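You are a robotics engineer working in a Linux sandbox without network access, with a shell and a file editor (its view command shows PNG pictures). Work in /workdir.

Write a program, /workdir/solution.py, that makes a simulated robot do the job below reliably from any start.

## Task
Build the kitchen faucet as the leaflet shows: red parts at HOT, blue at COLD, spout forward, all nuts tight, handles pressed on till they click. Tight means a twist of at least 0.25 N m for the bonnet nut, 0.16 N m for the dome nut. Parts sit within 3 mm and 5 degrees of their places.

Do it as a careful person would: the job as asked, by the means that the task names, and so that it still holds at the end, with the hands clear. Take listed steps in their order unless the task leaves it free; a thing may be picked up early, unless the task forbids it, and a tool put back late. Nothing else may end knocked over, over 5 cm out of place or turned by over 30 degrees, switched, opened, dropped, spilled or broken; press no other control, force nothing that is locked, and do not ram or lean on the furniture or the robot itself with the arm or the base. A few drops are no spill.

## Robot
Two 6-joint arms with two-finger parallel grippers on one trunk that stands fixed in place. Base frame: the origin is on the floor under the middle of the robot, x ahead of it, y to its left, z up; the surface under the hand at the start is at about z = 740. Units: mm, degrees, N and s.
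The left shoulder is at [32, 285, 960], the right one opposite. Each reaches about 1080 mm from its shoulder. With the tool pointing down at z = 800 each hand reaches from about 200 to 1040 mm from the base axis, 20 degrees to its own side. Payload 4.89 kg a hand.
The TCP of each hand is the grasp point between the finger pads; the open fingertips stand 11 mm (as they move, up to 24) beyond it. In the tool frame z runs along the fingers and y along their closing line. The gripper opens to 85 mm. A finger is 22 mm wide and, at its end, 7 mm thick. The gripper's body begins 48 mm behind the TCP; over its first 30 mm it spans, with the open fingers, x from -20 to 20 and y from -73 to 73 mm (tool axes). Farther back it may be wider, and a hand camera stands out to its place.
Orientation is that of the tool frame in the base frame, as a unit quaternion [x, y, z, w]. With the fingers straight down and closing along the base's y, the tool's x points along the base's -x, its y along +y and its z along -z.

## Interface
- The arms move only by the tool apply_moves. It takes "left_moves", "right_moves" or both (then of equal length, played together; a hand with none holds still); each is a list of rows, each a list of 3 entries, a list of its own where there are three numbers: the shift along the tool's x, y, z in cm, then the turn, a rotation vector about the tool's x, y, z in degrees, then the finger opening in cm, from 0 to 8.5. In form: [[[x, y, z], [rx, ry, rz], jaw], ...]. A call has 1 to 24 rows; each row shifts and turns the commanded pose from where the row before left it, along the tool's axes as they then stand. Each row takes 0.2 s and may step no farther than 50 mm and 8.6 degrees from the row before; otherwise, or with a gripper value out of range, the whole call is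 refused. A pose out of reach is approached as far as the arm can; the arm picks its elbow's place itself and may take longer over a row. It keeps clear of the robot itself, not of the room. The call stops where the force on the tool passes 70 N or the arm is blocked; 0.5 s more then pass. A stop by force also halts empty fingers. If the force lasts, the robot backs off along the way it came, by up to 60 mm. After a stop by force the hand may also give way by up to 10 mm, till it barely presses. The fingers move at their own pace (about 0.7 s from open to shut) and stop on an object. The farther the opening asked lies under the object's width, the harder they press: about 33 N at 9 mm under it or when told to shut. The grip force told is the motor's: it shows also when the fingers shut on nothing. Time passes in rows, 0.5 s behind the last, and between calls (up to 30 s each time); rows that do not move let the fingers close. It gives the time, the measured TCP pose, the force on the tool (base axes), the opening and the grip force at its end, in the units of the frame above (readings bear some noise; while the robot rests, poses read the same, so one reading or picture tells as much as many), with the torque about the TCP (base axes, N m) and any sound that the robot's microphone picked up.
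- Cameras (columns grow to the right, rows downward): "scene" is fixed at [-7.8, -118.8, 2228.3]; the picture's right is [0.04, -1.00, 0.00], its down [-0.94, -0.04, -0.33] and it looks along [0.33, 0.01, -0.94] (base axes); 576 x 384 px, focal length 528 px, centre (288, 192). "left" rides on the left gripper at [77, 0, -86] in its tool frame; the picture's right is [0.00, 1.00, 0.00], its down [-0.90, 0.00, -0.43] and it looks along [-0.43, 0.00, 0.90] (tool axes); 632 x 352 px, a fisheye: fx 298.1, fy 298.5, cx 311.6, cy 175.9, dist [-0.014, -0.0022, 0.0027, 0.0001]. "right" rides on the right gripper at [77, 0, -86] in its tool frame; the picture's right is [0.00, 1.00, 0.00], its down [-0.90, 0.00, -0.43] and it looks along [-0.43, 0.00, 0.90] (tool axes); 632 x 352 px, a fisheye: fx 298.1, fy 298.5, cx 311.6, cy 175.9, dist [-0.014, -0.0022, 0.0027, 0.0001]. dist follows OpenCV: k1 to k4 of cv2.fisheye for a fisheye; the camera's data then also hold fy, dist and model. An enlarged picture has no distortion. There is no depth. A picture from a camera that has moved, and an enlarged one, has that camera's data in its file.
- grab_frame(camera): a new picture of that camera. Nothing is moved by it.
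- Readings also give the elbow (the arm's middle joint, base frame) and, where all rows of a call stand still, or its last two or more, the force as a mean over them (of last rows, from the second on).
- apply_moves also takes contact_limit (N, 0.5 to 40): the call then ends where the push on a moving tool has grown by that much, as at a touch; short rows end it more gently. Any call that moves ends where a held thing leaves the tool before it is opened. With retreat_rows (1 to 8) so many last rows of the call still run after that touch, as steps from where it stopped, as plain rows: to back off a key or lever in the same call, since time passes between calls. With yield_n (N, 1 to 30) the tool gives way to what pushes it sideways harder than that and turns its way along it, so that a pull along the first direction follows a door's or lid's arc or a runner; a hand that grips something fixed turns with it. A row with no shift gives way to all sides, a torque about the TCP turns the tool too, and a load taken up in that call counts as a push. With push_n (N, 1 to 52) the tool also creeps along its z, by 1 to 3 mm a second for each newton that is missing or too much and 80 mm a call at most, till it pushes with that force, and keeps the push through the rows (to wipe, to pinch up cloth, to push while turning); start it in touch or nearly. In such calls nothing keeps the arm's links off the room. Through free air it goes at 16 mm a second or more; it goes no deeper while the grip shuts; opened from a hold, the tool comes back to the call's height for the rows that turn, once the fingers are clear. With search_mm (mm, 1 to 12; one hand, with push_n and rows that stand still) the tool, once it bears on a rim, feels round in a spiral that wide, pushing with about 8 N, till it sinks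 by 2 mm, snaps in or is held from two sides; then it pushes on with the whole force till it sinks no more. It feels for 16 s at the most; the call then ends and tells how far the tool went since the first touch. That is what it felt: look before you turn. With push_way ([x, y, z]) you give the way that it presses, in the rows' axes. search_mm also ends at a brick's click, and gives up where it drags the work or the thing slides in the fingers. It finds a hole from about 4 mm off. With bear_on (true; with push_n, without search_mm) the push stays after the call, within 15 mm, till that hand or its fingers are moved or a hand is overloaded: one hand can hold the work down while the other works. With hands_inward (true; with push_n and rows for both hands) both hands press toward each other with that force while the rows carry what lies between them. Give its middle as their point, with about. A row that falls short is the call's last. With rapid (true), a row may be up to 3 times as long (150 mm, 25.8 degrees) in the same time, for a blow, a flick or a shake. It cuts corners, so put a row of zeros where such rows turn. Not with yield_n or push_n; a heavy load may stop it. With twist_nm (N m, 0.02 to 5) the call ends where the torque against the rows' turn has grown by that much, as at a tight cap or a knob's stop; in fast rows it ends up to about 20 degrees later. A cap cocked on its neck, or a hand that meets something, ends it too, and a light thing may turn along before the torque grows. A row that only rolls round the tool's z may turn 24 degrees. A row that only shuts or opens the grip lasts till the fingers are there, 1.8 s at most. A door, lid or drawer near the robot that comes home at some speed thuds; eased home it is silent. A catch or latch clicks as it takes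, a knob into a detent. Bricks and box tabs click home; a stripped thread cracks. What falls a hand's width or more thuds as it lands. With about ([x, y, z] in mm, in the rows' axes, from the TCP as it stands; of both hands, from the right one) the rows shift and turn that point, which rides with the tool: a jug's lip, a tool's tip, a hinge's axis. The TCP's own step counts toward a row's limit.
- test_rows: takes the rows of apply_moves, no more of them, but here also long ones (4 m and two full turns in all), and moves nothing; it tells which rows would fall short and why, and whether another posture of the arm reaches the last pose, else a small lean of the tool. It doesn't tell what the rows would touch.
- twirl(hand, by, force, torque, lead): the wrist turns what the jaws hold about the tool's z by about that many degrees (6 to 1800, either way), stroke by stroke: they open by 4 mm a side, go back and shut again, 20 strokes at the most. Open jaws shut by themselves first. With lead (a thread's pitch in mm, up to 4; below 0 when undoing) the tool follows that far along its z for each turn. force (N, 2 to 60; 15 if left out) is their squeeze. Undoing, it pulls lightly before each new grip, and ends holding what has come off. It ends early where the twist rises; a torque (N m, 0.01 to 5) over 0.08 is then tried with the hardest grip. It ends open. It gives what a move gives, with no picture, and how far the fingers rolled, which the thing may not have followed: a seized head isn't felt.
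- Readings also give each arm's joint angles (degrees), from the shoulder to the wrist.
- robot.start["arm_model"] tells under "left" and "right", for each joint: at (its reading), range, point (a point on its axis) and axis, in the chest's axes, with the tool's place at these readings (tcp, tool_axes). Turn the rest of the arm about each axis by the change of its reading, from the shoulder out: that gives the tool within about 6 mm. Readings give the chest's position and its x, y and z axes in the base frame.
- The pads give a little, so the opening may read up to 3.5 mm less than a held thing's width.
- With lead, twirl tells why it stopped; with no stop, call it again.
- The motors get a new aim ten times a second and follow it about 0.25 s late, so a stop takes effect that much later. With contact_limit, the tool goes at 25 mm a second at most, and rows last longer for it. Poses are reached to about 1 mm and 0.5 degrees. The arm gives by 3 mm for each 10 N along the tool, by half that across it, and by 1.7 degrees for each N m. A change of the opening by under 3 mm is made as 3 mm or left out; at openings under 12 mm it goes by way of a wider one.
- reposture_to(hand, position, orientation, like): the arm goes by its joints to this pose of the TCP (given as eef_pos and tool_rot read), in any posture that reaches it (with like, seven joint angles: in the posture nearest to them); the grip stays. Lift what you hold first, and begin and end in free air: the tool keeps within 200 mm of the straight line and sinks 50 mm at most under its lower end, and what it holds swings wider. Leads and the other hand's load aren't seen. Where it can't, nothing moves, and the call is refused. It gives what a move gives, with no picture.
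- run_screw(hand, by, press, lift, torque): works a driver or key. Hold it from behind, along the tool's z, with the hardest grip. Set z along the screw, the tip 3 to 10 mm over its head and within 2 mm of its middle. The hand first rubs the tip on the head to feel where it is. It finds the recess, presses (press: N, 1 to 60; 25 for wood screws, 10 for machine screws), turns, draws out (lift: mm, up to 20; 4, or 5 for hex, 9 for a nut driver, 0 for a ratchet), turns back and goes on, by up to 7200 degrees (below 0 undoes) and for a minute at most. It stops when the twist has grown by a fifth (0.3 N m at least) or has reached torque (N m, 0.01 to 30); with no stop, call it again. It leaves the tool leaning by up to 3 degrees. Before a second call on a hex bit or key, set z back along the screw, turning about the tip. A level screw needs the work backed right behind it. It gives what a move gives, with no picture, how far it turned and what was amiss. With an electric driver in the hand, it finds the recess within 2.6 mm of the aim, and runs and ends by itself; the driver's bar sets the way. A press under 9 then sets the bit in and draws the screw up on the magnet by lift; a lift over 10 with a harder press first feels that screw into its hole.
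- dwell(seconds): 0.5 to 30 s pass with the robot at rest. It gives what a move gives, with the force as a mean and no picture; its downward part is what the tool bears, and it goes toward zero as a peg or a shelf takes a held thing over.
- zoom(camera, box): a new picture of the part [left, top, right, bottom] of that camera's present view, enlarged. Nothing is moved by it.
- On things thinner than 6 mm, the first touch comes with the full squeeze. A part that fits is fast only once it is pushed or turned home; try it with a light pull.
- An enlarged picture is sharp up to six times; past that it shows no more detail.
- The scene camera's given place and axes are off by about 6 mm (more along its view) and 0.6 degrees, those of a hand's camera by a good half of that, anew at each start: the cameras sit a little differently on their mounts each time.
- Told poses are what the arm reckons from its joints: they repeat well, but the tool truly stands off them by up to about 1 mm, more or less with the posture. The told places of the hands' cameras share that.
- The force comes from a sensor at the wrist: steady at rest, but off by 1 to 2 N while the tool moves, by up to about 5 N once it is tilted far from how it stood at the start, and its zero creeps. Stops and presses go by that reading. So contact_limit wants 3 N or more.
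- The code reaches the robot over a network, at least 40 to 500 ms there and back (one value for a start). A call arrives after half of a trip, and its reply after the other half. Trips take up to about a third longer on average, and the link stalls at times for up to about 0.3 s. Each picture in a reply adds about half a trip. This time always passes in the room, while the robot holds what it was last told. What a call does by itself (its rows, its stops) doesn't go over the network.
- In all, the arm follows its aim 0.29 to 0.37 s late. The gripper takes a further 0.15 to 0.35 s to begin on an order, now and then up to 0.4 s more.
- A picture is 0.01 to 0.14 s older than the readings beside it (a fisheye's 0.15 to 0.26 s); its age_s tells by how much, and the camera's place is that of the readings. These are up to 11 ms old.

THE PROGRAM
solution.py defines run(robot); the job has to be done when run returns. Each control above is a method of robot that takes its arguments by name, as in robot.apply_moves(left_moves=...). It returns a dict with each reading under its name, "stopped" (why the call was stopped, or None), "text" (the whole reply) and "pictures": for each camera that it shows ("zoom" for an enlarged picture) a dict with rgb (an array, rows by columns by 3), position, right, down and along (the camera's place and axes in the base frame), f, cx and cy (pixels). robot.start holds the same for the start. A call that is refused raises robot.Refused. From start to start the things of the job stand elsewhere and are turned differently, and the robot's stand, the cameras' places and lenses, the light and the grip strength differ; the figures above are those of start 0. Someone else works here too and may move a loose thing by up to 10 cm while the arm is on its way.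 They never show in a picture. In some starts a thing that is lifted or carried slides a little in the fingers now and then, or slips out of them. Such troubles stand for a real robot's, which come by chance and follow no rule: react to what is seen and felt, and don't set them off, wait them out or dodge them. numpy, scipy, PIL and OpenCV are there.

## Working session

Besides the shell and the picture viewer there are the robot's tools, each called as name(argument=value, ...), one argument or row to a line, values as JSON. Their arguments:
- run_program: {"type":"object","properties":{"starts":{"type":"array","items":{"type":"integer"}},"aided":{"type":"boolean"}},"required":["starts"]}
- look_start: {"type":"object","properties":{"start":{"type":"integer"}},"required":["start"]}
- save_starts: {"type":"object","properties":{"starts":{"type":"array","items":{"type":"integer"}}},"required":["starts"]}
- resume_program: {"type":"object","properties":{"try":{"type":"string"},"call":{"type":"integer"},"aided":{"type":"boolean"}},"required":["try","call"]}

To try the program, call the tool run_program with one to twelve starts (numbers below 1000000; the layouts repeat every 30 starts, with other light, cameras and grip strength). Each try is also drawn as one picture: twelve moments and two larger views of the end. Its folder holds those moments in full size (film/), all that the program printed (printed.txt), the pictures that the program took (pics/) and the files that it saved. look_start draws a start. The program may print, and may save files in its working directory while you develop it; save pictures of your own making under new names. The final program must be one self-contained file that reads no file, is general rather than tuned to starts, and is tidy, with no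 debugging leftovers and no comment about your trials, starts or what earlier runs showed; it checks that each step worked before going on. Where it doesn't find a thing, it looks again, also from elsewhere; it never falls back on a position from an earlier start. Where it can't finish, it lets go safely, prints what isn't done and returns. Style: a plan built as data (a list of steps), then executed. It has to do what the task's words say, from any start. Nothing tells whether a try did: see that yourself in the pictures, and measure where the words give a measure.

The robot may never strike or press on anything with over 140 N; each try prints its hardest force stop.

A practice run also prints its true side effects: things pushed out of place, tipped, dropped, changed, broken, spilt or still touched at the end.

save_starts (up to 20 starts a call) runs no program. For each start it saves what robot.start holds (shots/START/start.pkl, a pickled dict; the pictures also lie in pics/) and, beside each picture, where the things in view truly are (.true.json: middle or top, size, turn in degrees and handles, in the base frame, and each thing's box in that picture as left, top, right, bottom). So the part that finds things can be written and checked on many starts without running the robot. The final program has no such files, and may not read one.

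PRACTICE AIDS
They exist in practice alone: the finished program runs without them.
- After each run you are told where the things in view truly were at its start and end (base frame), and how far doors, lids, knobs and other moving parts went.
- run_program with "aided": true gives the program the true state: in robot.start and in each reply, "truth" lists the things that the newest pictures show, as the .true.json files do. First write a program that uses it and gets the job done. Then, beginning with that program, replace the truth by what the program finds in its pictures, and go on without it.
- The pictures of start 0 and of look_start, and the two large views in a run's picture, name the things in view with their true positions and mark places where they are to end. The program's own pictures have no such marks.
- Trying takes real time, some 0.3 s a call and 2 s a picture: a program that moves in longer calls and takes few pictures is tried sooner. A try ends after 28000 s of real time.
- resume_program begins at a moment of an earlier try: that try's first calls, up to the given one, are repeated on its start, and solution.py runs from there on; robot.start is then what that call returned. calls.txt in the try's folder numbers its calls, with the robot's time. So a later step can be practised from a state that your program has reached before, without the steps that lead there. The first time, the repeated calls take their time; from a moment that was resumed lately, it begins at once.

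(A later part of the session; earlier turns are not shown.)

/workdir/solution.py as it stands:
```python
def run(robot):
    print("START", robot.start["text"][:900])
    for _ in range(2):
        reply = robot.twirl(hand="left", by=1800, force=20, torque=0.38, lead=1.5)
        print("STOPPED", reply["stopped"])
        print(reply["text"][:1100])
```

run_program(
  starts=[336,339,343,344,345,346,350,351,352,355,370,384],
)

```text
start 336: the program ran to its end; ended at 1474 s after 712 calls; force stops 0; side effects: none; picture: runs/046_start336/film.png
truly, at the start (base frame, mm): faucet body middle [735.0, 9.0, 789.0], turned -103.0 degrees; seat washer middle [529.0, -228.0, 743.0], turned -119.0 degrees; hot cartridge middle [842.0, -243.0, 763.0], turned -159.0 degrees; valve cover middle [710.0, 395.0, 758.0], turned 119.0 degrees; seat washer middle [752.0, -247.0, 743.0], turned -22.0 degrees; cold cartridge middle [544.0, 192.0, 763.0], turned -95.0 degrees; valve cover middle [767.0, -488.0, 758.0], turned 77.0 degrees; slip ring middle [555.0, 3.0, 757.0], turned -87.0 degrees; swing spout middle [860.0, -311.0, 755.0], turned 168.0 degrees; slip ring middle [559.0, -67.0, 757.0], turned -87.0 degrees; bonnet nut middle [701.0, 225.0, 747.0], turned -77.0 degrees; hot handle middle [606.0, -381.0, 753.0], turned -112.0 degrees; bonnet nut middle [603.0, -284.0, 747.0], turned -125.0 degrees; cold handle middle [602.0, 320.0, 753.0], turned -86.0 degrees; dome nut middle [777.0, 321.0, 751.0], turned -24.0 degrees; washer board middle [557.0, -32.0, 747.0], turned -87.0 degrees
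truly, at the end (base frame, mm): faucet body middle [735.0, 9.0, 789.0], turned -103.0 degrees; seat washer middle [758.0, 106.0, 797.0], turned -101.0 degrees; hot cartridge middle [758.0, 106.0, 823.0], turned -127.0 degrees; valve cover middle [758.0, 107.0, 808.0], turned -104.0 degrees; seat washer middle [712.0, -89.0, 797.0], turned 6.0 degrees; cold cartridge middle [712.0, -89.0, 823.0], turned -108.0 degrees; valve cover middle [713.0, -89.0, 808.0], turned 78.0 degrees; slip ring middle [736.0, 8.0, 792.0], turned -85.0 degrees; swing spout middle [658.0, 26.0, 830.0], turned -102.0 degrees; slip ring middle [735.0, 9.0, 827.0], turned -102.0 degrees; bonnet nut middle [758.0, 106.0, 812.0], turned -89.0 degrees; hot handle middle [758.0, 106.0, 845.0], turned -77.0 degrees; bonnet nut middle [713.0, -89.0, 812.0], turned -116.0 degrees; cold handle middle [712.0, -89.0, 845.0], turned -114.0 degrees; dome nut middle [735.0, 9.0, 840.0], turned -48.0 degrees
The faucet is built.

start 339: the program ran to its end; ended at 1672 s after 963 calls; force stops 0; side effects: none; picture: runs/046_start339/film.png
truly, at the start (base frame, mm): faucet body middle [474.0, 16.0, 789.0], turned -92.0 degrees; seat washer middle [490.0, 333.0, 743.0], turned -170.0 degrees; hot cartridge middle [345.0, -60.0, 763.0], turned -168.0 degrees; valve cover middle [535.0, 243.0, 758.0], turned -124.0 degrees; seat washer middle [481.0, -187.0, 743.0], turned 8.0 degrees; cold cartridge middle [299.0, 374.0, 763.0], turned -105.0 degrees; valve cover middle [545.0, -279.0, 758.0], turned 65.0 degrees; slip ring middle [270.0, 142.0, 757.0], turned -90.0 degrees; swing spout middle [406.0, -370.0, 755.0], turned 137.0 degrees; slip ring middle [269.0, 72.0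, 757.0], turned -90.0 degrees; bonnet nut middle [407.0, 289.0, 747.0], turned -112.0 degrees; hot handle middle [289.0, -245.0, 753.0], turned -83.0 degrees; bonnet nut middle [394.0, -217.0, 747.0], turned 150.0 degrees; cold handle middle [251.0, 309.0, 753.0], turned -119.0 degrees; dome nut middle [342.0, 454.0, 751.0], turned 163.0 degrees; leaflet middle [730.0, 72.0, 873.0], turned -86.0 degrees
truly, at the end (base frame, mm): faucet body middle [474.0, 16.0, 789.0], turned -92.0 degrees; seat washer middle [478.0, 116.0, 797.0], turned 157.0 degrees; hot cartridge middle [478.0, 116.0, 823.0], turned -155.0 degrees; valve cover middle [478.0, 115.0, 808.0], turned -142.0 degrees; seat washer middle [470.0, -85.0, 797.0], turned 29.0 degrees; cold cartridge middle [470.0, -84.0, 823.0], turned -167.0 degrees; valve cover middle [470.0, -83.0, 808.0], turned 108.0 degrees; slip ring middle [473.0, 16.0, 827.0], turned -121.0 degrees; swing spout middle [394.0, 17.0, 830.0], turned -91.0 degrees; slip ring middle [475.0, 16.0, 792.0], turned -91.0 degrees; bonnet nut middle [478.0, 116.0, 812.0], turned -143.0 degrees; hot handle middle [478.0, 116.0, 845.0], turned -54.0 degrees; bonnet nut middle [470.0, -84.0, 812.0], turned 155.0 degrees; cold handle middle [470.0, -84.0, 845.0], turned -152.0 degrees; dome nut middle [474.0, 16.0, 840.0], turned 100.0 degrees; spout rest middle [475.0, -410.0, 763.0], turned -80.0 degrees
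mount the seat washer at HOT: the seat washer is no longer where it was seen
mount the slip ring at POST: the slip ring slipped out of the left hand
mount the dome nut at POST: the dome nut slipped out of the left hand
The faucet is built.

start 343: the program ran to its end; ended at 1558 s after 920 calls; force stops 0; side effects: none; picture: runs/046_start343/film.png
truly, at the start (base frame, mm): faucet body middle [493.0, -22.0, 789.0], turned -90.0 degrees; seat washer middle [418.0, 244.0, 743.0], turned -39.0 degrees; hot cartridge middle [639.0, -226.0, 763.0], turned -2.0 degrees; valve cover middle [515.0, 227.0, 758.0], turned -38.0 degrees; seat washer middle [273.0, 114.0, 743.0], turned -176.0 degrees; cold cartridge middle [519.0, 354.0, 763.0], turned 104.0 degrees; valve cover middle [452.0, -268.0, 758.0], turned -30.0 degrees; slip ring middle [306.0, -78.0, 757.0], turned -91.0 degrees; swing spout middle [544.0, -480.0, 766.0], turned 77.0 degrees; slip ring middle [305.0, -148.0, 757.0], turned -91.0 degrees; bonnet nut middle [350.0, 109.0, 747.0], turned 80.0 degrees; hot handle middle [333.0, -315.0, 753.0], turned -132.0 degrees; bonnet nut middle [539.0, -255.0, 747.0], turned -35.0 degrees; cold handle middle [366.0, 362.0, 753.0], turned 155.0 degrees; dome nut middle [645.0, 315.0, 751.0], turned 31.0 degrees; spout rest middle [520.0, -424.0, 763.0], turned -104.0 degrees
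truly, at the end (base frame, mm): faucet body middle [493.0, -22.0, 789.0], turned -90.0 degrees; seat washer middle [493.0, -121.0, 797.0], turned -76.0 degrees; hot cartridge middle [492.0, 78.0, 823.0], turned 27.0 degrees; valve cover middle [492.0, 78.0, 808.0], turned -98.0 degrees; seat washer middle [492.0, 79.0, 797.0], turned 173.0 degrees; cold cartridge middle [493.0, -122.0, 823.0], turned 60.0 degrees; valve cover middle [493.0, -123.0, 808.0], turned -135.0 degrees; slip ring middle [493.0, -22.0, 792.0], turned -61.0 degrees; swing spout middle [413.0, -21.0, 830.0], turned -91.0 degrees; slip ring middle [493.0, -22.0, 827.0], turned -91.0 degrees; bonnet nut middle [492.0, 78.0, 812.0], turned 72.0 degrees; hot handle middle [492.0, 78.0, 845.0], turned -85.0 degrees; bonnet nut middle [493.0, -122.0, 812.0], turned -29.0 degrees; cold handle middle [493.0, -122.0, 845.0], turned 94.0 degrees; dome nut middle [493.0, -22.0, 840.0], turned 1.0 degrees; spout rest middle [520.0, -424.0, 763.0], turned -104.0 degrees
mount the seat washer at COLD: the seat washer is no longer where it was seen
mount the swing spout at POST: the swing spout slipped out of the right hand
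The faucet is built.

start 344: the program ran to its end; ended at 1818 s after 1008 calls; force stops 0; side effects: none; picture: runs/046_start344/film.png
truly, at the start (base frame, mm): faucet body middle [503.0, 16.0, 789.0], turned -77.0 degrees; seat washer middle [339.0, 17.0, 743.0], turned -178.0 degrees; hot cartridge middle [591.0, -262.0, 763.0], turned 89.0 degrees; valve cover middle [343.0, 209.0, 758.0], turned -37.0 degrees; seat washer middle [351.0, -245.0, 743.0], turned 79.0 degrees; cold cartridge middle [290.0, 417.0, 763.0], turned -128.0 degrees; valve cover middle [492.0, -225.0, 758.0], turned 87.0 degrees; slip ring middle [256.0, 53.0, 757.0], turned -94.0 degrees; swing spout middle [470.0, -459.0, 775.0], turned -78.0 degrees; slip ring middle [250.0, -17.0, 757.0], turned -94.0 degrees; bonnet nut middle [422.0, 231.0, 747.0], turned -155.0 degrees; hot handle middle [337.0, -318.0, 753.0], turned 48.0 degrees; bonnet nut middle [311.0, -157.0, 747.0], turned 167.0 degrees; cold handle middle [316.0, 325.0, 753.0], turned -90.0 degrees; dome nut middle [535.0, 317.0, 751.0], turned 50.0 degrees; spout rest middle [504.0, -430.0, 763.0], turned -122.0 degrees
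truly, at the end (base frame, mm): faucet body middle [503.0, 16.0, 789.0], turned -77.0 degrees; seat washer middle [481.0, 114.0, 797.0], turned -177.0 degrees; hot cartridge middle [480.0, 113.0, 823.0], turned 132.0 degrees; valve cover middle [480.0, 113.0, 808.0], turned -24.0 degrees; seat washer middle [526.0, -81.0, 797.0], turned 97.0 degrees; cold cartridge middle [526.0, -81.0, 823.0], turned 171.0 degrees; valve cover middle [525.0, -82.0, 808.0], turned -170.0 degrees; slip ring middle [503.0, 16.0, 827.0], turned -138.0 degrees; swing spout middle [426.0, -1.0, 830.0], turned -78.0 degrees; slip ring middle [504.0, 17.0, 792.0], turned -85.0 degrees; bonnet nut middle [481.0, 114.0, 812.0], turned -180.0 degrees; hot handle middle [480.0, 113.0, 845.0], turned 91.0 degrees; bonnet nut middle [525.0, -81.0, 812.0], turned 157.0 degrees; cold handle middle [526.0, -81.0, 845.0], turned -137.0 degrees; dome nut middle [503.0, 16.0, 840.0], turned 17.0 degrees; spout rest middle [504.0, -430.0, 763.0], turned -122.0 degrees
mount the swing spout at POST: the swing spout slipped out of the right hand
mount the swing spout at POST: the swing spout slipped out of the right hand
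mount the swing spout at POST: the swing spout slipped out of the right hand
mount the swing spout at POST: the swing spout slipped out of the right hand
The faucet is built.

start 345: the program ran to its end; ended at 1602 s after 862 calls; force stops 0; side effects: none; picture: runs/046_start345/film.png
truly, at the start (base frame, mm): faucet body middle [515.0, 100.0, 789.0], turned -90.0 degrees; seat washer middle [468.0, 289.0, 743.0], turned -19.0 degrees; hot cartridge middle [317.0, -113.0, 763.0], turned 102.0 degrees; valve cover middle [553.0, 325.0, 758.0], turned 151.0 degrees; seat washer middle [395.0, 189.0, 743.0], turned 90.0 degrees; cold cartridge middle [402.0, 272.0, 763.0], turned 80.0 degrees; valve cover middle [554.0, -190.0, 758.0], turned 154.0 degrees; slip ring middle [328.0, 131.0, 757.0], turned -88.0 degrees; swing spout middle [496.0, -378.0, 766.0], turned -88.0 degrees; slip ring middle [331.0, 61.0, 757.0], turned -88.0 degrees; bonnet nut middle [457.0, 350.0, 747.0], turned 12.0 degrees; hot handle middle [310.0, -236.0, 753.0], turned 102.0 degrees; bonnet nut middle [448.0, -119.0, 747.0], turned -64.0 degrees; cold handle middle [379.0, 421.0, 753.0], turned -41.0 degrees; dome nut middle [520.0, 534.0, 751.0], turned -157.0 degrees; leaflet middle [781.0, 195.0, 873.0], turned -78.0 degrees
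truly, at the end (base frame, mm): faucet body middle [515.0, 100.0, 789.0], turned -90.0 degrees; seat washer middle [515.0, 0.0, 797.0], turned -56.0 degrees; hot cartridge middle [515.0, 200.0, 823.0], turned 147.0 degrees; valve cover middle [515.0, 200.0, 808.0], turned -132.0 degrees; seat washer middle [515.0, 200.0, 797.0], turned 90.0 degrees; cold cartridge middle [515.0, -1.0, 823.0], turned 58.0 degrees; valve cover middle [515.0, 0.0, 808.0], turned 109.0 degrees; slip ring middle [515.0, 99.0, 792.0], turned -90.0 degrees; swing spout middle [436.0, 100.0, 830.0], turned -90.0 degrees; slip ring middle [515.0, 100.0, 827.0], turned -90.0 degrees; bonnet nut middle [515.0, 200.0, 812.0], turned -21.0 degrees; hot handle middle [515.0, 200.0, 845.0], turned 133.0 degrees; bonnet nut middle [515.0, 0.0, 812.0], turned -61.0 degrees; cold handle middle [515.0, -1.0, 845.0], turned -101.0 degrees; dome nut middle [515.0, 100.0, 840.0], turned 160.0 degrees; spout rest middle [502.0, -285.0, 763.0], turned -90.0 degrees
mount the valve cover at HOT: the valve cover slipped out of the left hand
mount the hot handle at HOT: the hot handle slipped out of the right hand
The faucet is built.

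start 346: the program ran to its end; ended at 1713 s after 1058 calls; force stops 0; side effects: none; picture: runs/046_start346/film.png
truly, at the start (base frame, mm): faucet body middle [487.0, 33.0, 789.0], turned -95.0 degrees; seat washer middle [343.0, -9.0, 743.0], turned -111.0 degrees; hot cartridge middle [241.0, -195.0, 763.0], turned -119.0 degrees; valve cover middle [503.0, 311.0, 758.0], turned -42.0 degrees; seat washer middle [259.0, 202.0, 743.0], turned 147.0 degrees; cold cartridge middle [430.0, 381.0, 763.0], turned -162.0 degrees; valve cover middle [351.0, -197.0, 758.0], turned -155.0 degrees; slip ring middle [265.0, 57.0, 757.0], turned -89.0 degrees; swing spout middle [454.0, -330.0, 766.0], turned 14.0 degrees; slip ring middle [267.0, -13.0, 757.0], turned -89.0 degrees; bonnet nut middle [410.0, 289.0, 747.0], turned -64.0 degrees; hot handle middle [345.0, -279.0, 753.0], turned 149.0 degrees; bonnet nut middle [526.0, -180.0, 747.0], turned -119.0 degrees; cold handle middle [266.0, 382.0, 753.0], turned 91.0 degrees; dome nut middle [571.0, 421.0, 751.0], turned -54.0 degrees; leaflet middle [727.0, 109.0, 873.0], turned -89.0 degrees
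truly, at the end (base frame, mm): faucet body middle [487.0, 33.0, 789.0], turned -95.0 degrees; seat washer middle [480.0, -67.0, 797.0], turned -91.0 degrees; hot cartridge middle [495.0, 132.0, 823.0], turned -109.0 degrees; valve cover middle [496.0, 132.0, 808.0], turned -62.0 degrees; seat washer middle [496.0, 132.0, 797.0], turned -40.0 degrees; cold cartridge middle [479.0, -67.0, 823.0], turned 131.0 degrees; valve cover middle [479.0, -68.0, 808.0], turned 52.0 degrees; slip ring middle [488.0, 32.0, 792.0], turned -81.0 degrees; swing spout middle [408.0, 38.0, 830.0], turned -94.0 degrees; slip ring middle [488.0, 33.0, 827.0], turned -123.0 degrees; bonnet nut middle [496.0, 132.0, 812.0], turned -103.0 degrees; hot handle middle [495.0, 132.0, 845.0], turned -170.0 degrees; bonnet nut middle [479.0, -67.0, 812.0], turned -116.0 degrees; cold handle middle [479.0, -67.0, 845.0], turned 37.0 degrees; dome nut middle [487.0, 33.0, 840.0], turned -111.0 degrees; spout rest middle [506.0, -346.0, 763.0], turned -64.0 degrees
mount the seat washer at HOT: the seat washer slipped out of the left hand
mount the cold cartridge at COLD: the cold cartridge is no longer where it was seen
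mount the cold handle at COLD: the cold handle is no longer where it was seen
mount the dome nut at POST: the dome nut slipped out of the left hand
The faucet is built.

start 350: the program ran to its end; ended at 1675 s after 911 calls; force stops 0; side effects: none; picture: runs/046_start350/film.png
truly, at the start (base frame, mm): faucet body middle [483.0, -42.0, 789.0], turned 115.0 degrees; seat washer middle [312.0, 113.0, 743.0], turned -126.0 degrees; hot cartridge middle [266.0, -374.0, 763.0], turned -123.0 degrees; valve cover middle [317.0, 221.0, 758.0], turned 123.0 degrees; seat washer middle [305.0, -2.0, 746.0], turned -25.0 degrees; cold cartridge middle [283.0, 376.0, 763.0], turned 163.0 degrees; valve cover middle [485.0, -284.0, 758.0], turned -80.0 degrees; slip ring middle [266.0, -55.0, 757.0], turned -88.0 degrees; swing spout middle [476.0, -481.0, 766.0], turned -169.0 degrees; slip ring middle [269.0, -125.0, 757.0], turned -88.0 degrees; bonnet nut middle [470.0, 185.0, 747.0], turned -46.0 degrees; hot handle middle [301.0, -295.0, 753.0], turned -80.0 degrees; bonnet nut middle [406.0, -265.0, 747.0], turned -74.0 degrees; cold handle middle [247.0, 133.0, 753.0], turned 48.0 degrees; dome nut middle [494.0, 305.0, 751.0], turned -145.0 degrees; spout rest middle [433.0, -445.0, 763.0], turned -86.0 degrees
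truly, at the end (base frame, mm): faucet body middle [483.0, -42.0, 789.0], turned 115.0 degrees; seat washer middle [441.0, 49.0, 797.0], turned -135.0 degrees; hot cartridge middle [525.0, -133.0, 823.0], turned -101.0 degrees; valve cover middle [440.0, 47.0, 808.0], turned 103.0 degrees; seat washer middle [525.0, -133.0, 797.0], turned -33.0 degrees; cold cartridge middle [440.0, 48.0, 823.0], turned 115.0 degrees; valve cover middle [526.0, -132.0, 808.0], turned -40.0 degrees; slip ring middle [482.0, -42.0, 792.0], turned -75.0 degrees; swing spout middle [555.0, -8.0, 830.0], turned 115.0 degrees; slip ring middle [483.0, -42.0, 827.0], turned -95.0 degrees; bonnet nut middle [440.0, 48.0, 812.0], turned -44.0 degrees; hot handle middle [525.0, -133.0, 845.0], turned -55.0 degrees; bonnet nut middle [525.0, -133.0, 812.0], turned -72.0 degrees; cold handle middle [440.0, 48.0, 845.0], turned 63.0 degrees; dome nut middle [483.0, -42.0, 840.0], turned -178.0 degrees; spout rest middle [433.0, -445.0, 763.0], turned -86.0 degrees
mount the hot cartridge at HOT: the hot cartridge slipped out of the left hand
mount the bonnet nut at COLD: the bonnet nut is no longer where it was seen
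The faucet is built.

start 351: the program ran to its end; ended at 1638 s after 813 calls; force stops 0; side effects: none; picture: runs/046_start351/film.png
truly, at the start (base frame, mm): faucet body middle [504.0, -32.0, 789.0], turned -89.0 degrees; seat washer middle [318.0, -217.0, 743.0], turned 89.0 degrees; hot cartridge middle [400.0, -387.0, 763.0], turned 135.0 degrees; valve cover middle [460.0, 386.0, 758.0], turned 38.0 degrees; seat washer middle [381.0, -54.0, 749.0], turned 169.0 degrees; cold cartridge middle [547.0, 183.0, 763.0], turned -109.0 degrees; valve cover middle [577.0, -260.0, 758.0], turned -136.0 degrees; slip ring middle [356.0, 18.0, 757.0], turned -93.0 degrees; swing spout middle [676.0, -474.0, 755.0], turned 10.0 degrees; slip ring middle [353.0, -52.0, 757.0], turned -93.0 degrees; bonnet nut middle [451.0, 208.0, 747.0], turned 3.0 degrees; hot handle middle [309.0, -414.0, 753.0], turned -75.0 degrees; bonnet nut middle [473.0, -307.0, 747.0], turned 38.0 degrees; cold handle middle [350.0, 177.0, 753.0], turned 60.0 degrees; dome nut middle [681.0, 314.0, 751.0], turned 120.0 degrees; spout rest middle [632.0, -379.0, 763.0], turned -81.0 degrees
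truly, at the end (base frame, mm): faucet body middle [504.0, -32.0, 789.0], turned -89.0 degrees; seat washer middle [506.0, -133.0, 797.0], turned 90.0 degrees; hot cartridge middle [503.0, 68.0, 823.0], turned -165.0 degrees; valve cover middle [503.0, 68.0, 808.0], turned -52.0 degrees; seat washer middle [503.0, 68.0, 797.0], turned 173.0 degrees; cold cartridge middle [505.0, -132.0, 823.0], turned -138.0 degrees; valve cover middle [506.0, -133.0, 808.0], turned 75.0 degrees; slip ring middle [504.0, -32.0, 827.0], turned -92.0 degrees; swing spout middle [425.0, -32.0, 830.0], turned -91.0 degrees; slip ring middle [505.0, -33.0, 792.0], turned -81.0 degrees; bonnet nut middle [503.0, 68.0, 812.0], turned -20.0 degrees; hot handle middle [503.0, 68.0, 845.0], turned -15.0 degrees; bonnet nut middle [505.0, -132.0, 812.0], turned 47.0 degrees; cold handle middle [505.0, -132.0, 845.0], turned 46.0 degrees; dome nut middle [504.0, -32.0, 840.0], turned 75.0 degrees; spout rest middle [632.0, -379.0, 763.0], turned -81.0 degrees
mount the dome nut at POST: the dome nut is no longer where it was seen
The faucet is built.

start 352: the program ran to its end; ended at 1600 s after 739 calls; force stops 0; side effects: none; picture: runs/046_start352/film.png
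truly, at the start (base frame, mm): faucet body middle [570.0, 10.0, 789.0], turned -96.0 degrees; seat washer middle [289.0, -151.0, 750.0], turned -19.0 degrees; hot cartridge middle [426.0, -233.0, 763.0], turned 86.0 degrees; valve cover middle [579.0, 242.0, 758.0], turned -13.0 degrees; seat washer middle [389.0, -111.0, 743.0], turned 97.0 degrees; cold cartridge middle [426.0, 146.0, 763.0], turned -87.0 degrees; valve cover middle [479.0, -350.0, 758.0], turned 27.0 degrees; slip ring middle [309.0, 20.0, 757.0], turned -99.0 degrees; swing spout middle [587.0, -478.0, 772.0], turned -119.0 degrees; slip ring middle [298.0, -49.0, 757.0], turned -99.0 degrees; bonnet nut middle [400.0, 233.0, 747.0], turned -72.0 degrees; hot handle middle [323.0, -371.0, 753.0], turned 158.0 degrees; bonnet nut middle [598.0, -245.0, 747.0], turned -28.0 degrees; cold handle middle [312.0, 169.0, 753.0], turned -178.0 degrees; dome nut middle [653.0, 244.0, 751.0], turned -159.0 degrees; spout rest middle [511.0, -445.0, 763.0], turned -93.0 degrees
truly, at the end (base frame, mm): faucet body middle [571.0, 10.0, 789.0], turned -96.0 degrees; seat washer middle [561.0, -90.0, 797.0], turned -160.0 degrees; hot cartridge middle [581.0, 109.0, 823.0], turned 113.0 degrees; valve cover middle [581.0, 108.0, 808.0], turned -48.0 degrees; seat washer middle [581.0, 110.0, 797.0], turned 114.0 degrees; cold cartridge middle [560.0, -90.0, 823.0], turned -110.0 degrees; valve cover middle [561.0, -89.0, 808.0], turned 51.0 degrees; slip ring middle [571.0, 9.0, 792.0], turned -94.0 degrees; swing spout middle [491.0, 17.0, 830.0], turned -95.0 degrees; slip ring middle [570.0, 10.0, 827.0], turned -147.0 degrees; bonnet nut middle [580.0, 109.0, 812.0], turned -93.0 degrees; hot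 handle middle [581.0, 109.0, 845.0], turned -155.0 degrees; bonnet nut middle [561.0, -90.0, 812.0], turned -10.0 degrees; cold handle middle [560.0, -90.0, 845.0], turned 174.0 degrees; dome nut middle [570.0, 10.0, 840.0], turned -180.0 degrees; spout rest middle [511.0, -445.0, 763.0], turned -93.0 degrees
The faucet is built.

start 355: the program ran to its end; ended at 1416 s after 726 calls; force stops 0; side effects: none; picture: runs/046_start355/film.png
truly, at the start (base frame, mm): faucet body middle [705.0, -82.0, 789.0], turned -95.0 degrees; seat washer middle [617.0, 196.0, 743.0], turned -32.0 degrees; hot cartridge middle [480.0, -432.0, 763.0], turned -5.0 degrees; valve cover middle [632.0, 345.0, 758.0], turned -147.0 degrees; seat washer middle [499.0, -247.0, 743.0], turned -127.0 degrees; cold cartridge middle [534.0, -47.0, 763.0], turned 4.0 degrees; valve cover middle [651.0, -299.0, 758.0], turned 11.0 degrees; slip ring middle [438.0, 4.0, 757.0], turned -85.0 degrees; swing spout middle [815.0, -511.0, 755.0], turned 42.0 degrees; slip ring middle [444.0, -65.0, 757.0], turned -85.0 degrees; bonnet nut middle [685.0, 168.0, 747.0], turned -138.0 degrees; hot handle middle [465.0, -361.0, 753.0], turned 17.0 degrees; bonnet nut middle [580.0, -295.0, 747.0], turned 93.0 degrees; cold handle middle [542.0, 167.0, 753.0], turned 176.0 degrees; dome nut middle [746.0, 197.0, 751.0], turned -3.0 degrees; spout rest middle [691.0, -525.0, 763.0], turned -72.0 degrees
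truly, at the end (base frame, mm): faucet body middle [705.0, -82.0, 789.0], turned -95.0 degrees; seat washer middle [714.0, 17.0, 797.0], turned -40.0 degrees; hot cartridge middle [715.0, 18.0, 823.0], turned 35.0 degrees; valve cover middle [715.0, 18.0, 808.0], turned -48.0 degrees; seat washer middle [696.0, -182.0, 797.0], turned -125.0 degrees; cold cartridge middle [696.0, -182.0, 823.0], turned -18.0 degrees; valve cover middle [696.0, -182.0, 808.0], turned 20.0 degrees; slip ring middle [704.0, -82.0, 827.0], turned -126.0 degrees; swing spout middle [626.0, -74.0, 830.0], turned -96.0 degrees; slip ring middle [706.0, -82.0, 792.0], turned -93.0 degrees; bonnet nut middle [714.0, 18.0, 812.0], turned 177.0 degrees; hot handle middle [715.0, 18.0, 845.0], turned 56.0 degrees; bonnet nut middle [696.0, -182.0, 812.0], turned 86.0 degrees; cold handle middle [696.0, -182.0, 845.0], turned 156.0 degrees; dome nut middle [705.0, -82.0, 840.0], turned -24.0 degrees; spout rest middle [691.0, -525.0, 763.0], turned -72.0 degrees
The faucet is built.

start 370: the program ran to its end; ended at 1231 s after 687 calls; force stops 0; side effects: none; picture: runs/046_start370/film.png
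truly, at the start (base frame, mm): faucet body middle [545.0, 16.0, 789.0], turned -92.0 degrees; seat washer middle [398.0, 130.0, 743.0], turned -114.0 degrees; hot cartridge middle [341.0, -407.0, 763.0], turned -41.0 degrees; valve cover middle [501.0, 460.0, 758.0], turned -96.0 degrees; seat washer middle [440.0, 251.0, 743.0], turned -133.0 degrees; cold cartridge middle [323.0, 385.0, 763.0], turned -156.0 degrees; valve cover middle [683.0, -225.0, 758.0], turned 103.0 degrees; slip ring middle [302.0, 151.0, 757.0], turned -89.0 degrees; swing spout middle [489.0, -300.0, 766.0], turned -10.0 degrees; slip ring middle [303.0, 81.0, 757.0], turned -89.0 degrees; bonnet nut middle [595.0, 267.0, 747.0], turned 70.0 degrees; hot handle middle [303.0, -204.0, 753.0], turned -99.0 degrees; bonnet nut middle [334.0, -88.0, 747.0], turned 95.0 degrees; cold handle middle [389.0, 321.0, 753.0], turned -51.0 degrees; dome nut middle [652.0, 359.0, 751.0], turned 143.0 degrees; spout rest middle [493.0, -336.0, 763.0], turned -96.0 degrees
truly, at the end (base frame, mm): faucet body middle [545.0, 16.0, 789.0], turned -92.0 degrees; seat washer middle [547.0, 117.0, 797.0], turned -126.0 degrees; valve cover middle [549.0, 116.0, 808.0], turned -159.0 degrees; seat washer middle [541.0, -83.0, 797.0], turned -162.0 degrees; cold cartridge middle [542.0, -84.0, 823.0], turned 143.0 degrees; valve cover middle [541.0, -84.0, 808.0], turned 146.0 degrees; slip ring middle [545.0, 16.0, 827.0], turned -91.0 degrees; swing spout middle [466.0, 19.0, 830.0], turned -92.0 degrees; slip ring middle [546.0, 16.0, 792.0], turned -77.0 degrees; bonnet nut middle [548.0, 116.0, 812.0], turned 39.0 degrees; hot handle middle [548.0, 116.0, 845.0], turned -86.0 degrees; bonnet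 nut middle [542.0, -83.0, 812.0], turned 111.0 degrees; cold handle middle [542.0, -84.0, 845.0], turned -98.0 degrees; dome nut middle [545.0, 16.0, 840.0], turned 116.0 degrees; spout rest middle [493.0, -336.0, 763.0], turned -96.0 degrees
The faucet is built.

start 384: the program ran to its end; ended at 1643 s after 933 calls; force stops 0; side effects: none; picture: runs/046_start384/film.png
truly, at the start (base frame, mm): faucet body middle [536.0, 110.0, 789.0], turned -87.0 degrees; seat washer middle [389.0, 269.0, 743.0], turned -29.0 degrees; hot cartridge middle [556.0, -121.0, 763.0], turned 114.0 degrees; valve cover middle [544.0, 354.0, 758.0], turned 9.0 degrees; seat washer middle [328.0, -95.0, 758.0], turned -43.0 degrees; cold cartridge middle [456.0, 523.0, 763.0], turned 65.0 degrees; valve cover middle [438.0, -139.0, 758.0], turned -168.0 degrees; slip ring middle [323.0, 140.0, 757.0], turned -86.0 degrees; swing spout middle [535.0, -300.0, 762.0], turned -18.0 degrees; slip ring middle [328.0, 70.0, 757.0], turned -86.0 degrees; bonnet nut middle [470.0, 338.0, 747.0], turned 165.0 degrees; hot handle middle [291.0, -267.0, 753.0], turned -110.0 degrees; bonnet nut middle [344.0, -90.0, 747.0], turned -133.0 degrees; cold handle middle [304.0, 315.0, 753.0], turned -16.0 degrees; dome nut middle [438.0, 462.0, 751.0], turned 28.0 degrees; spout rest middle [528.0, -285.0, 763.0], turned -101.0 degrees
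truly, at the end (base frame, mm): faucet body middle [536.0, 110.0, 789.0], turned -87.0 degrees; seat washer middle [531.0, 210.0, 797.0], turned -45.0 degrees; hot cartridge middle [532.0, 210.0, 823.0], turned 147.0 degrees; valve cover middle [532.0, 209.0, 808.0], turned -64.0 degrees; seat washer middle [540.0, 10.0, 797.0], turned -46.0 degrees; cold cartridge middle [540.0, 10.0, 823.0], turned 21.0 degrees; valve cover middle [541.0, 10.0, 808.0], turned 105.0 degrees; slip ring middle [536.0, 110.0, 827.0], turned -88.0 degrees; swing spout middle [457.0, 107.0, 830.0], turned -88.0 degrees; slip ring middle [537.0, 110.0, 792.0], turned -73.0 degrees; bonnet nut middle [531.0, 210.0, 812.0], turned 141.0 degrees; hot handle middle [532.0, 210.0, 845.0], turned -62.0 degrees; bonnet nut middle [541.0, 10.0, 812.0], turned -141.0 degrees; cold handle middle [540.0, 10.0, 845.0], turned -43.0 degrees; dome nut middle [536.0, 110.0, 840.0], turned -14.0 degrees; spout rest middle [528.0, -285.0, 763.0], turned -101.0 degrees
mount the cold cartridge at COLD: the cold cartridge is no longer where it was seen
The faucet is built.
```

View /tmp/ends.png

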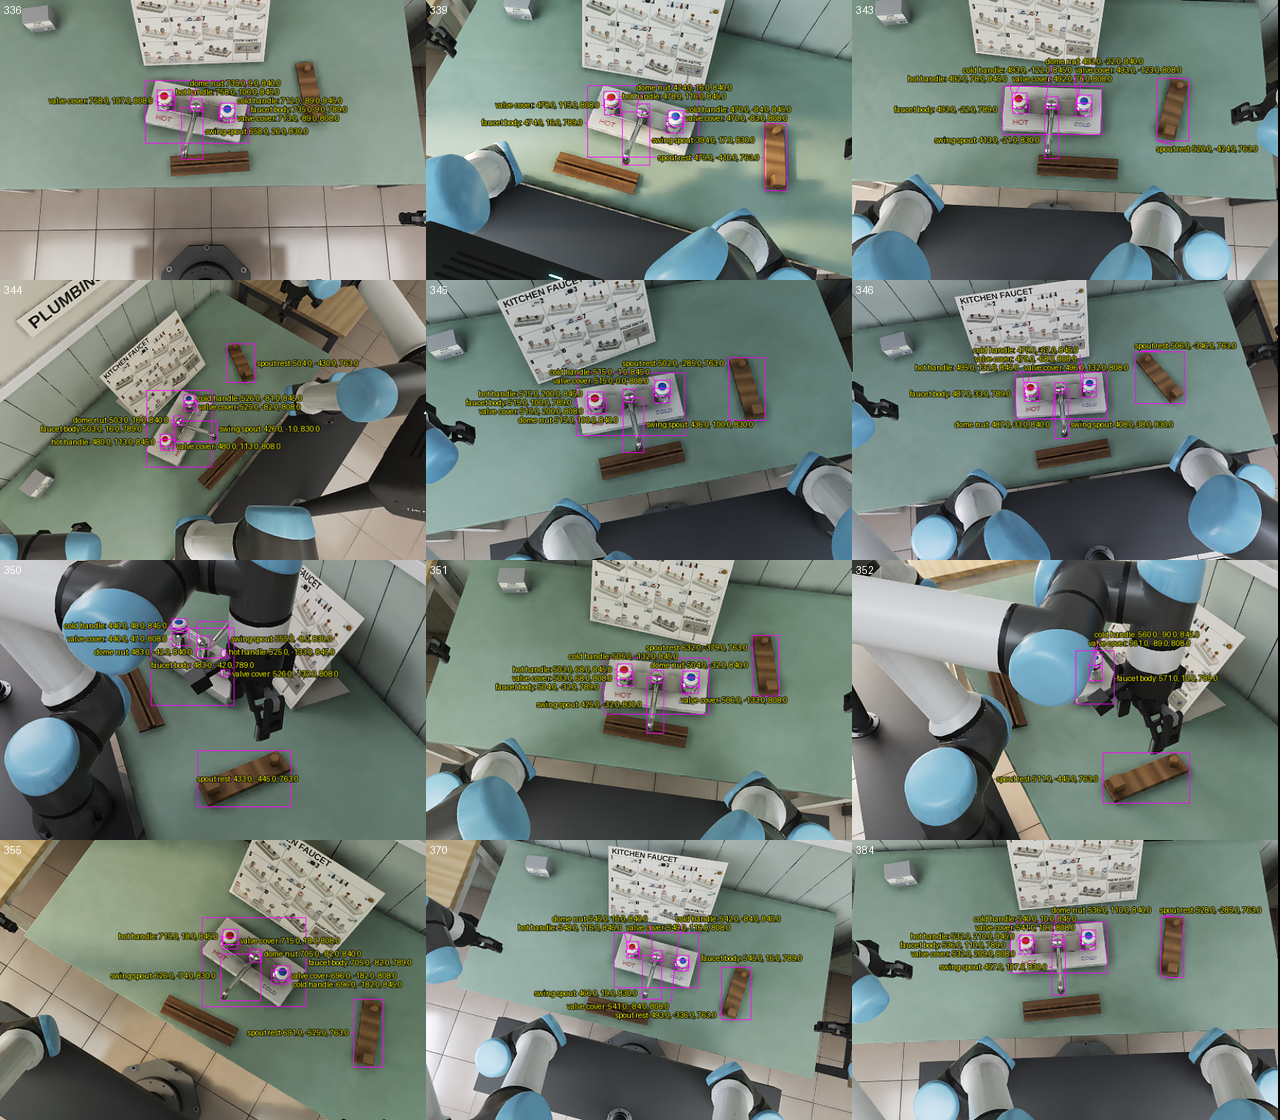

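View /tmp/s.png

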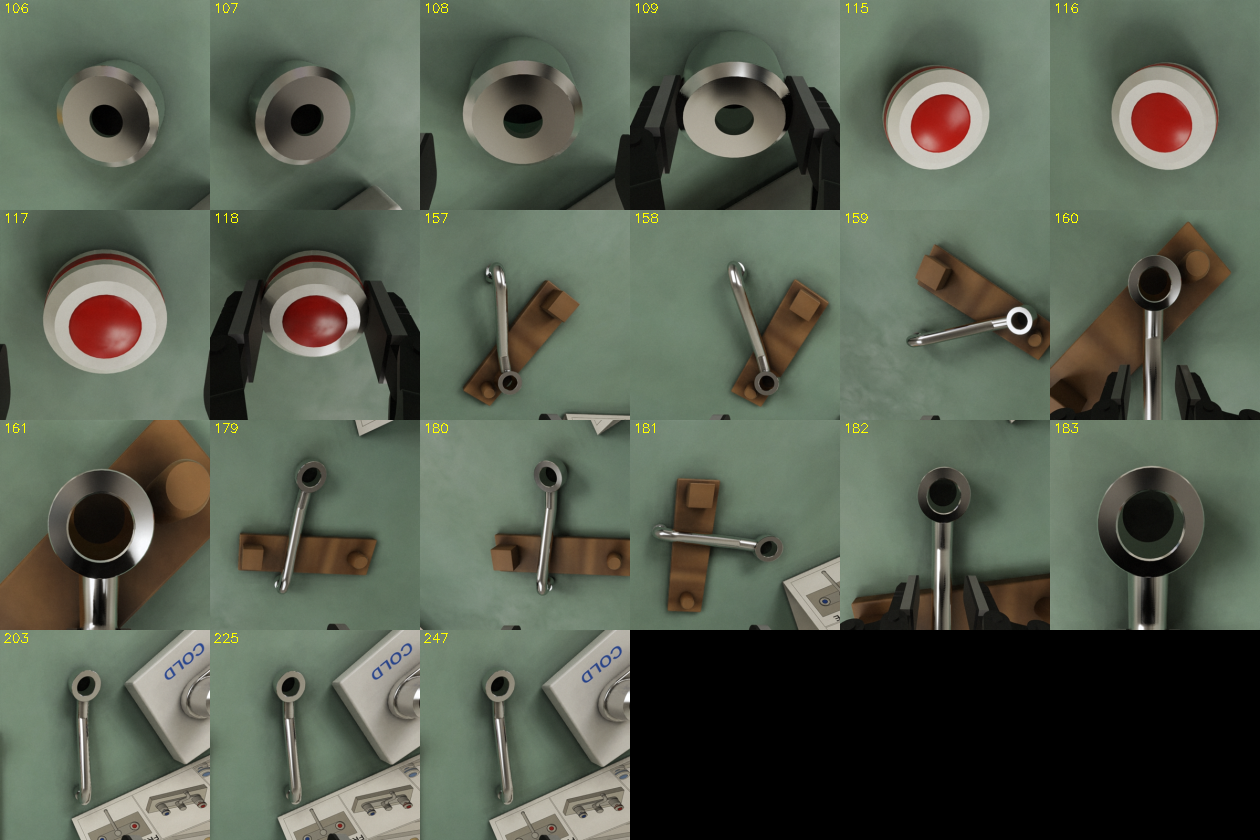

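```bash
cd /workdir && md5sum solution.py /tmp/solution_v4_clean.py && wc -l solution.py && python3 -m py_compile solution.py && echo compiles; grep -nE "open\(|imread|imwrite|pickle|truth|np\.load|np\.save|TODO|DEBUG|debug" solution.py | head -20; grep -nE "^(import|from) " solution.py; ls -d tries/* 2>/dev/null | tail -15; ls
```

```text
3bc35a00b9af402da4974b2c01a68adc  solution.py
3bc35a00b9af402da4974b2c01a68adc  /tmp/solution_v4_clean.py
1976 solution.py
compiles
9:import contextlib
10:import functools
11:import heapq
12:import itertools
13:from dataclasses import dataclass, field
15:import cv2
16:import numpy as np
17:from scipy import ndimage
18:from scipy.optimize import least_squares
19:from scipy.spatial.transform import Rotation
__pycache__
dev
pics
runs
shots
solution.py
start0
t1.py
t2.py
t3.py
t4.py
tools_show.py
```

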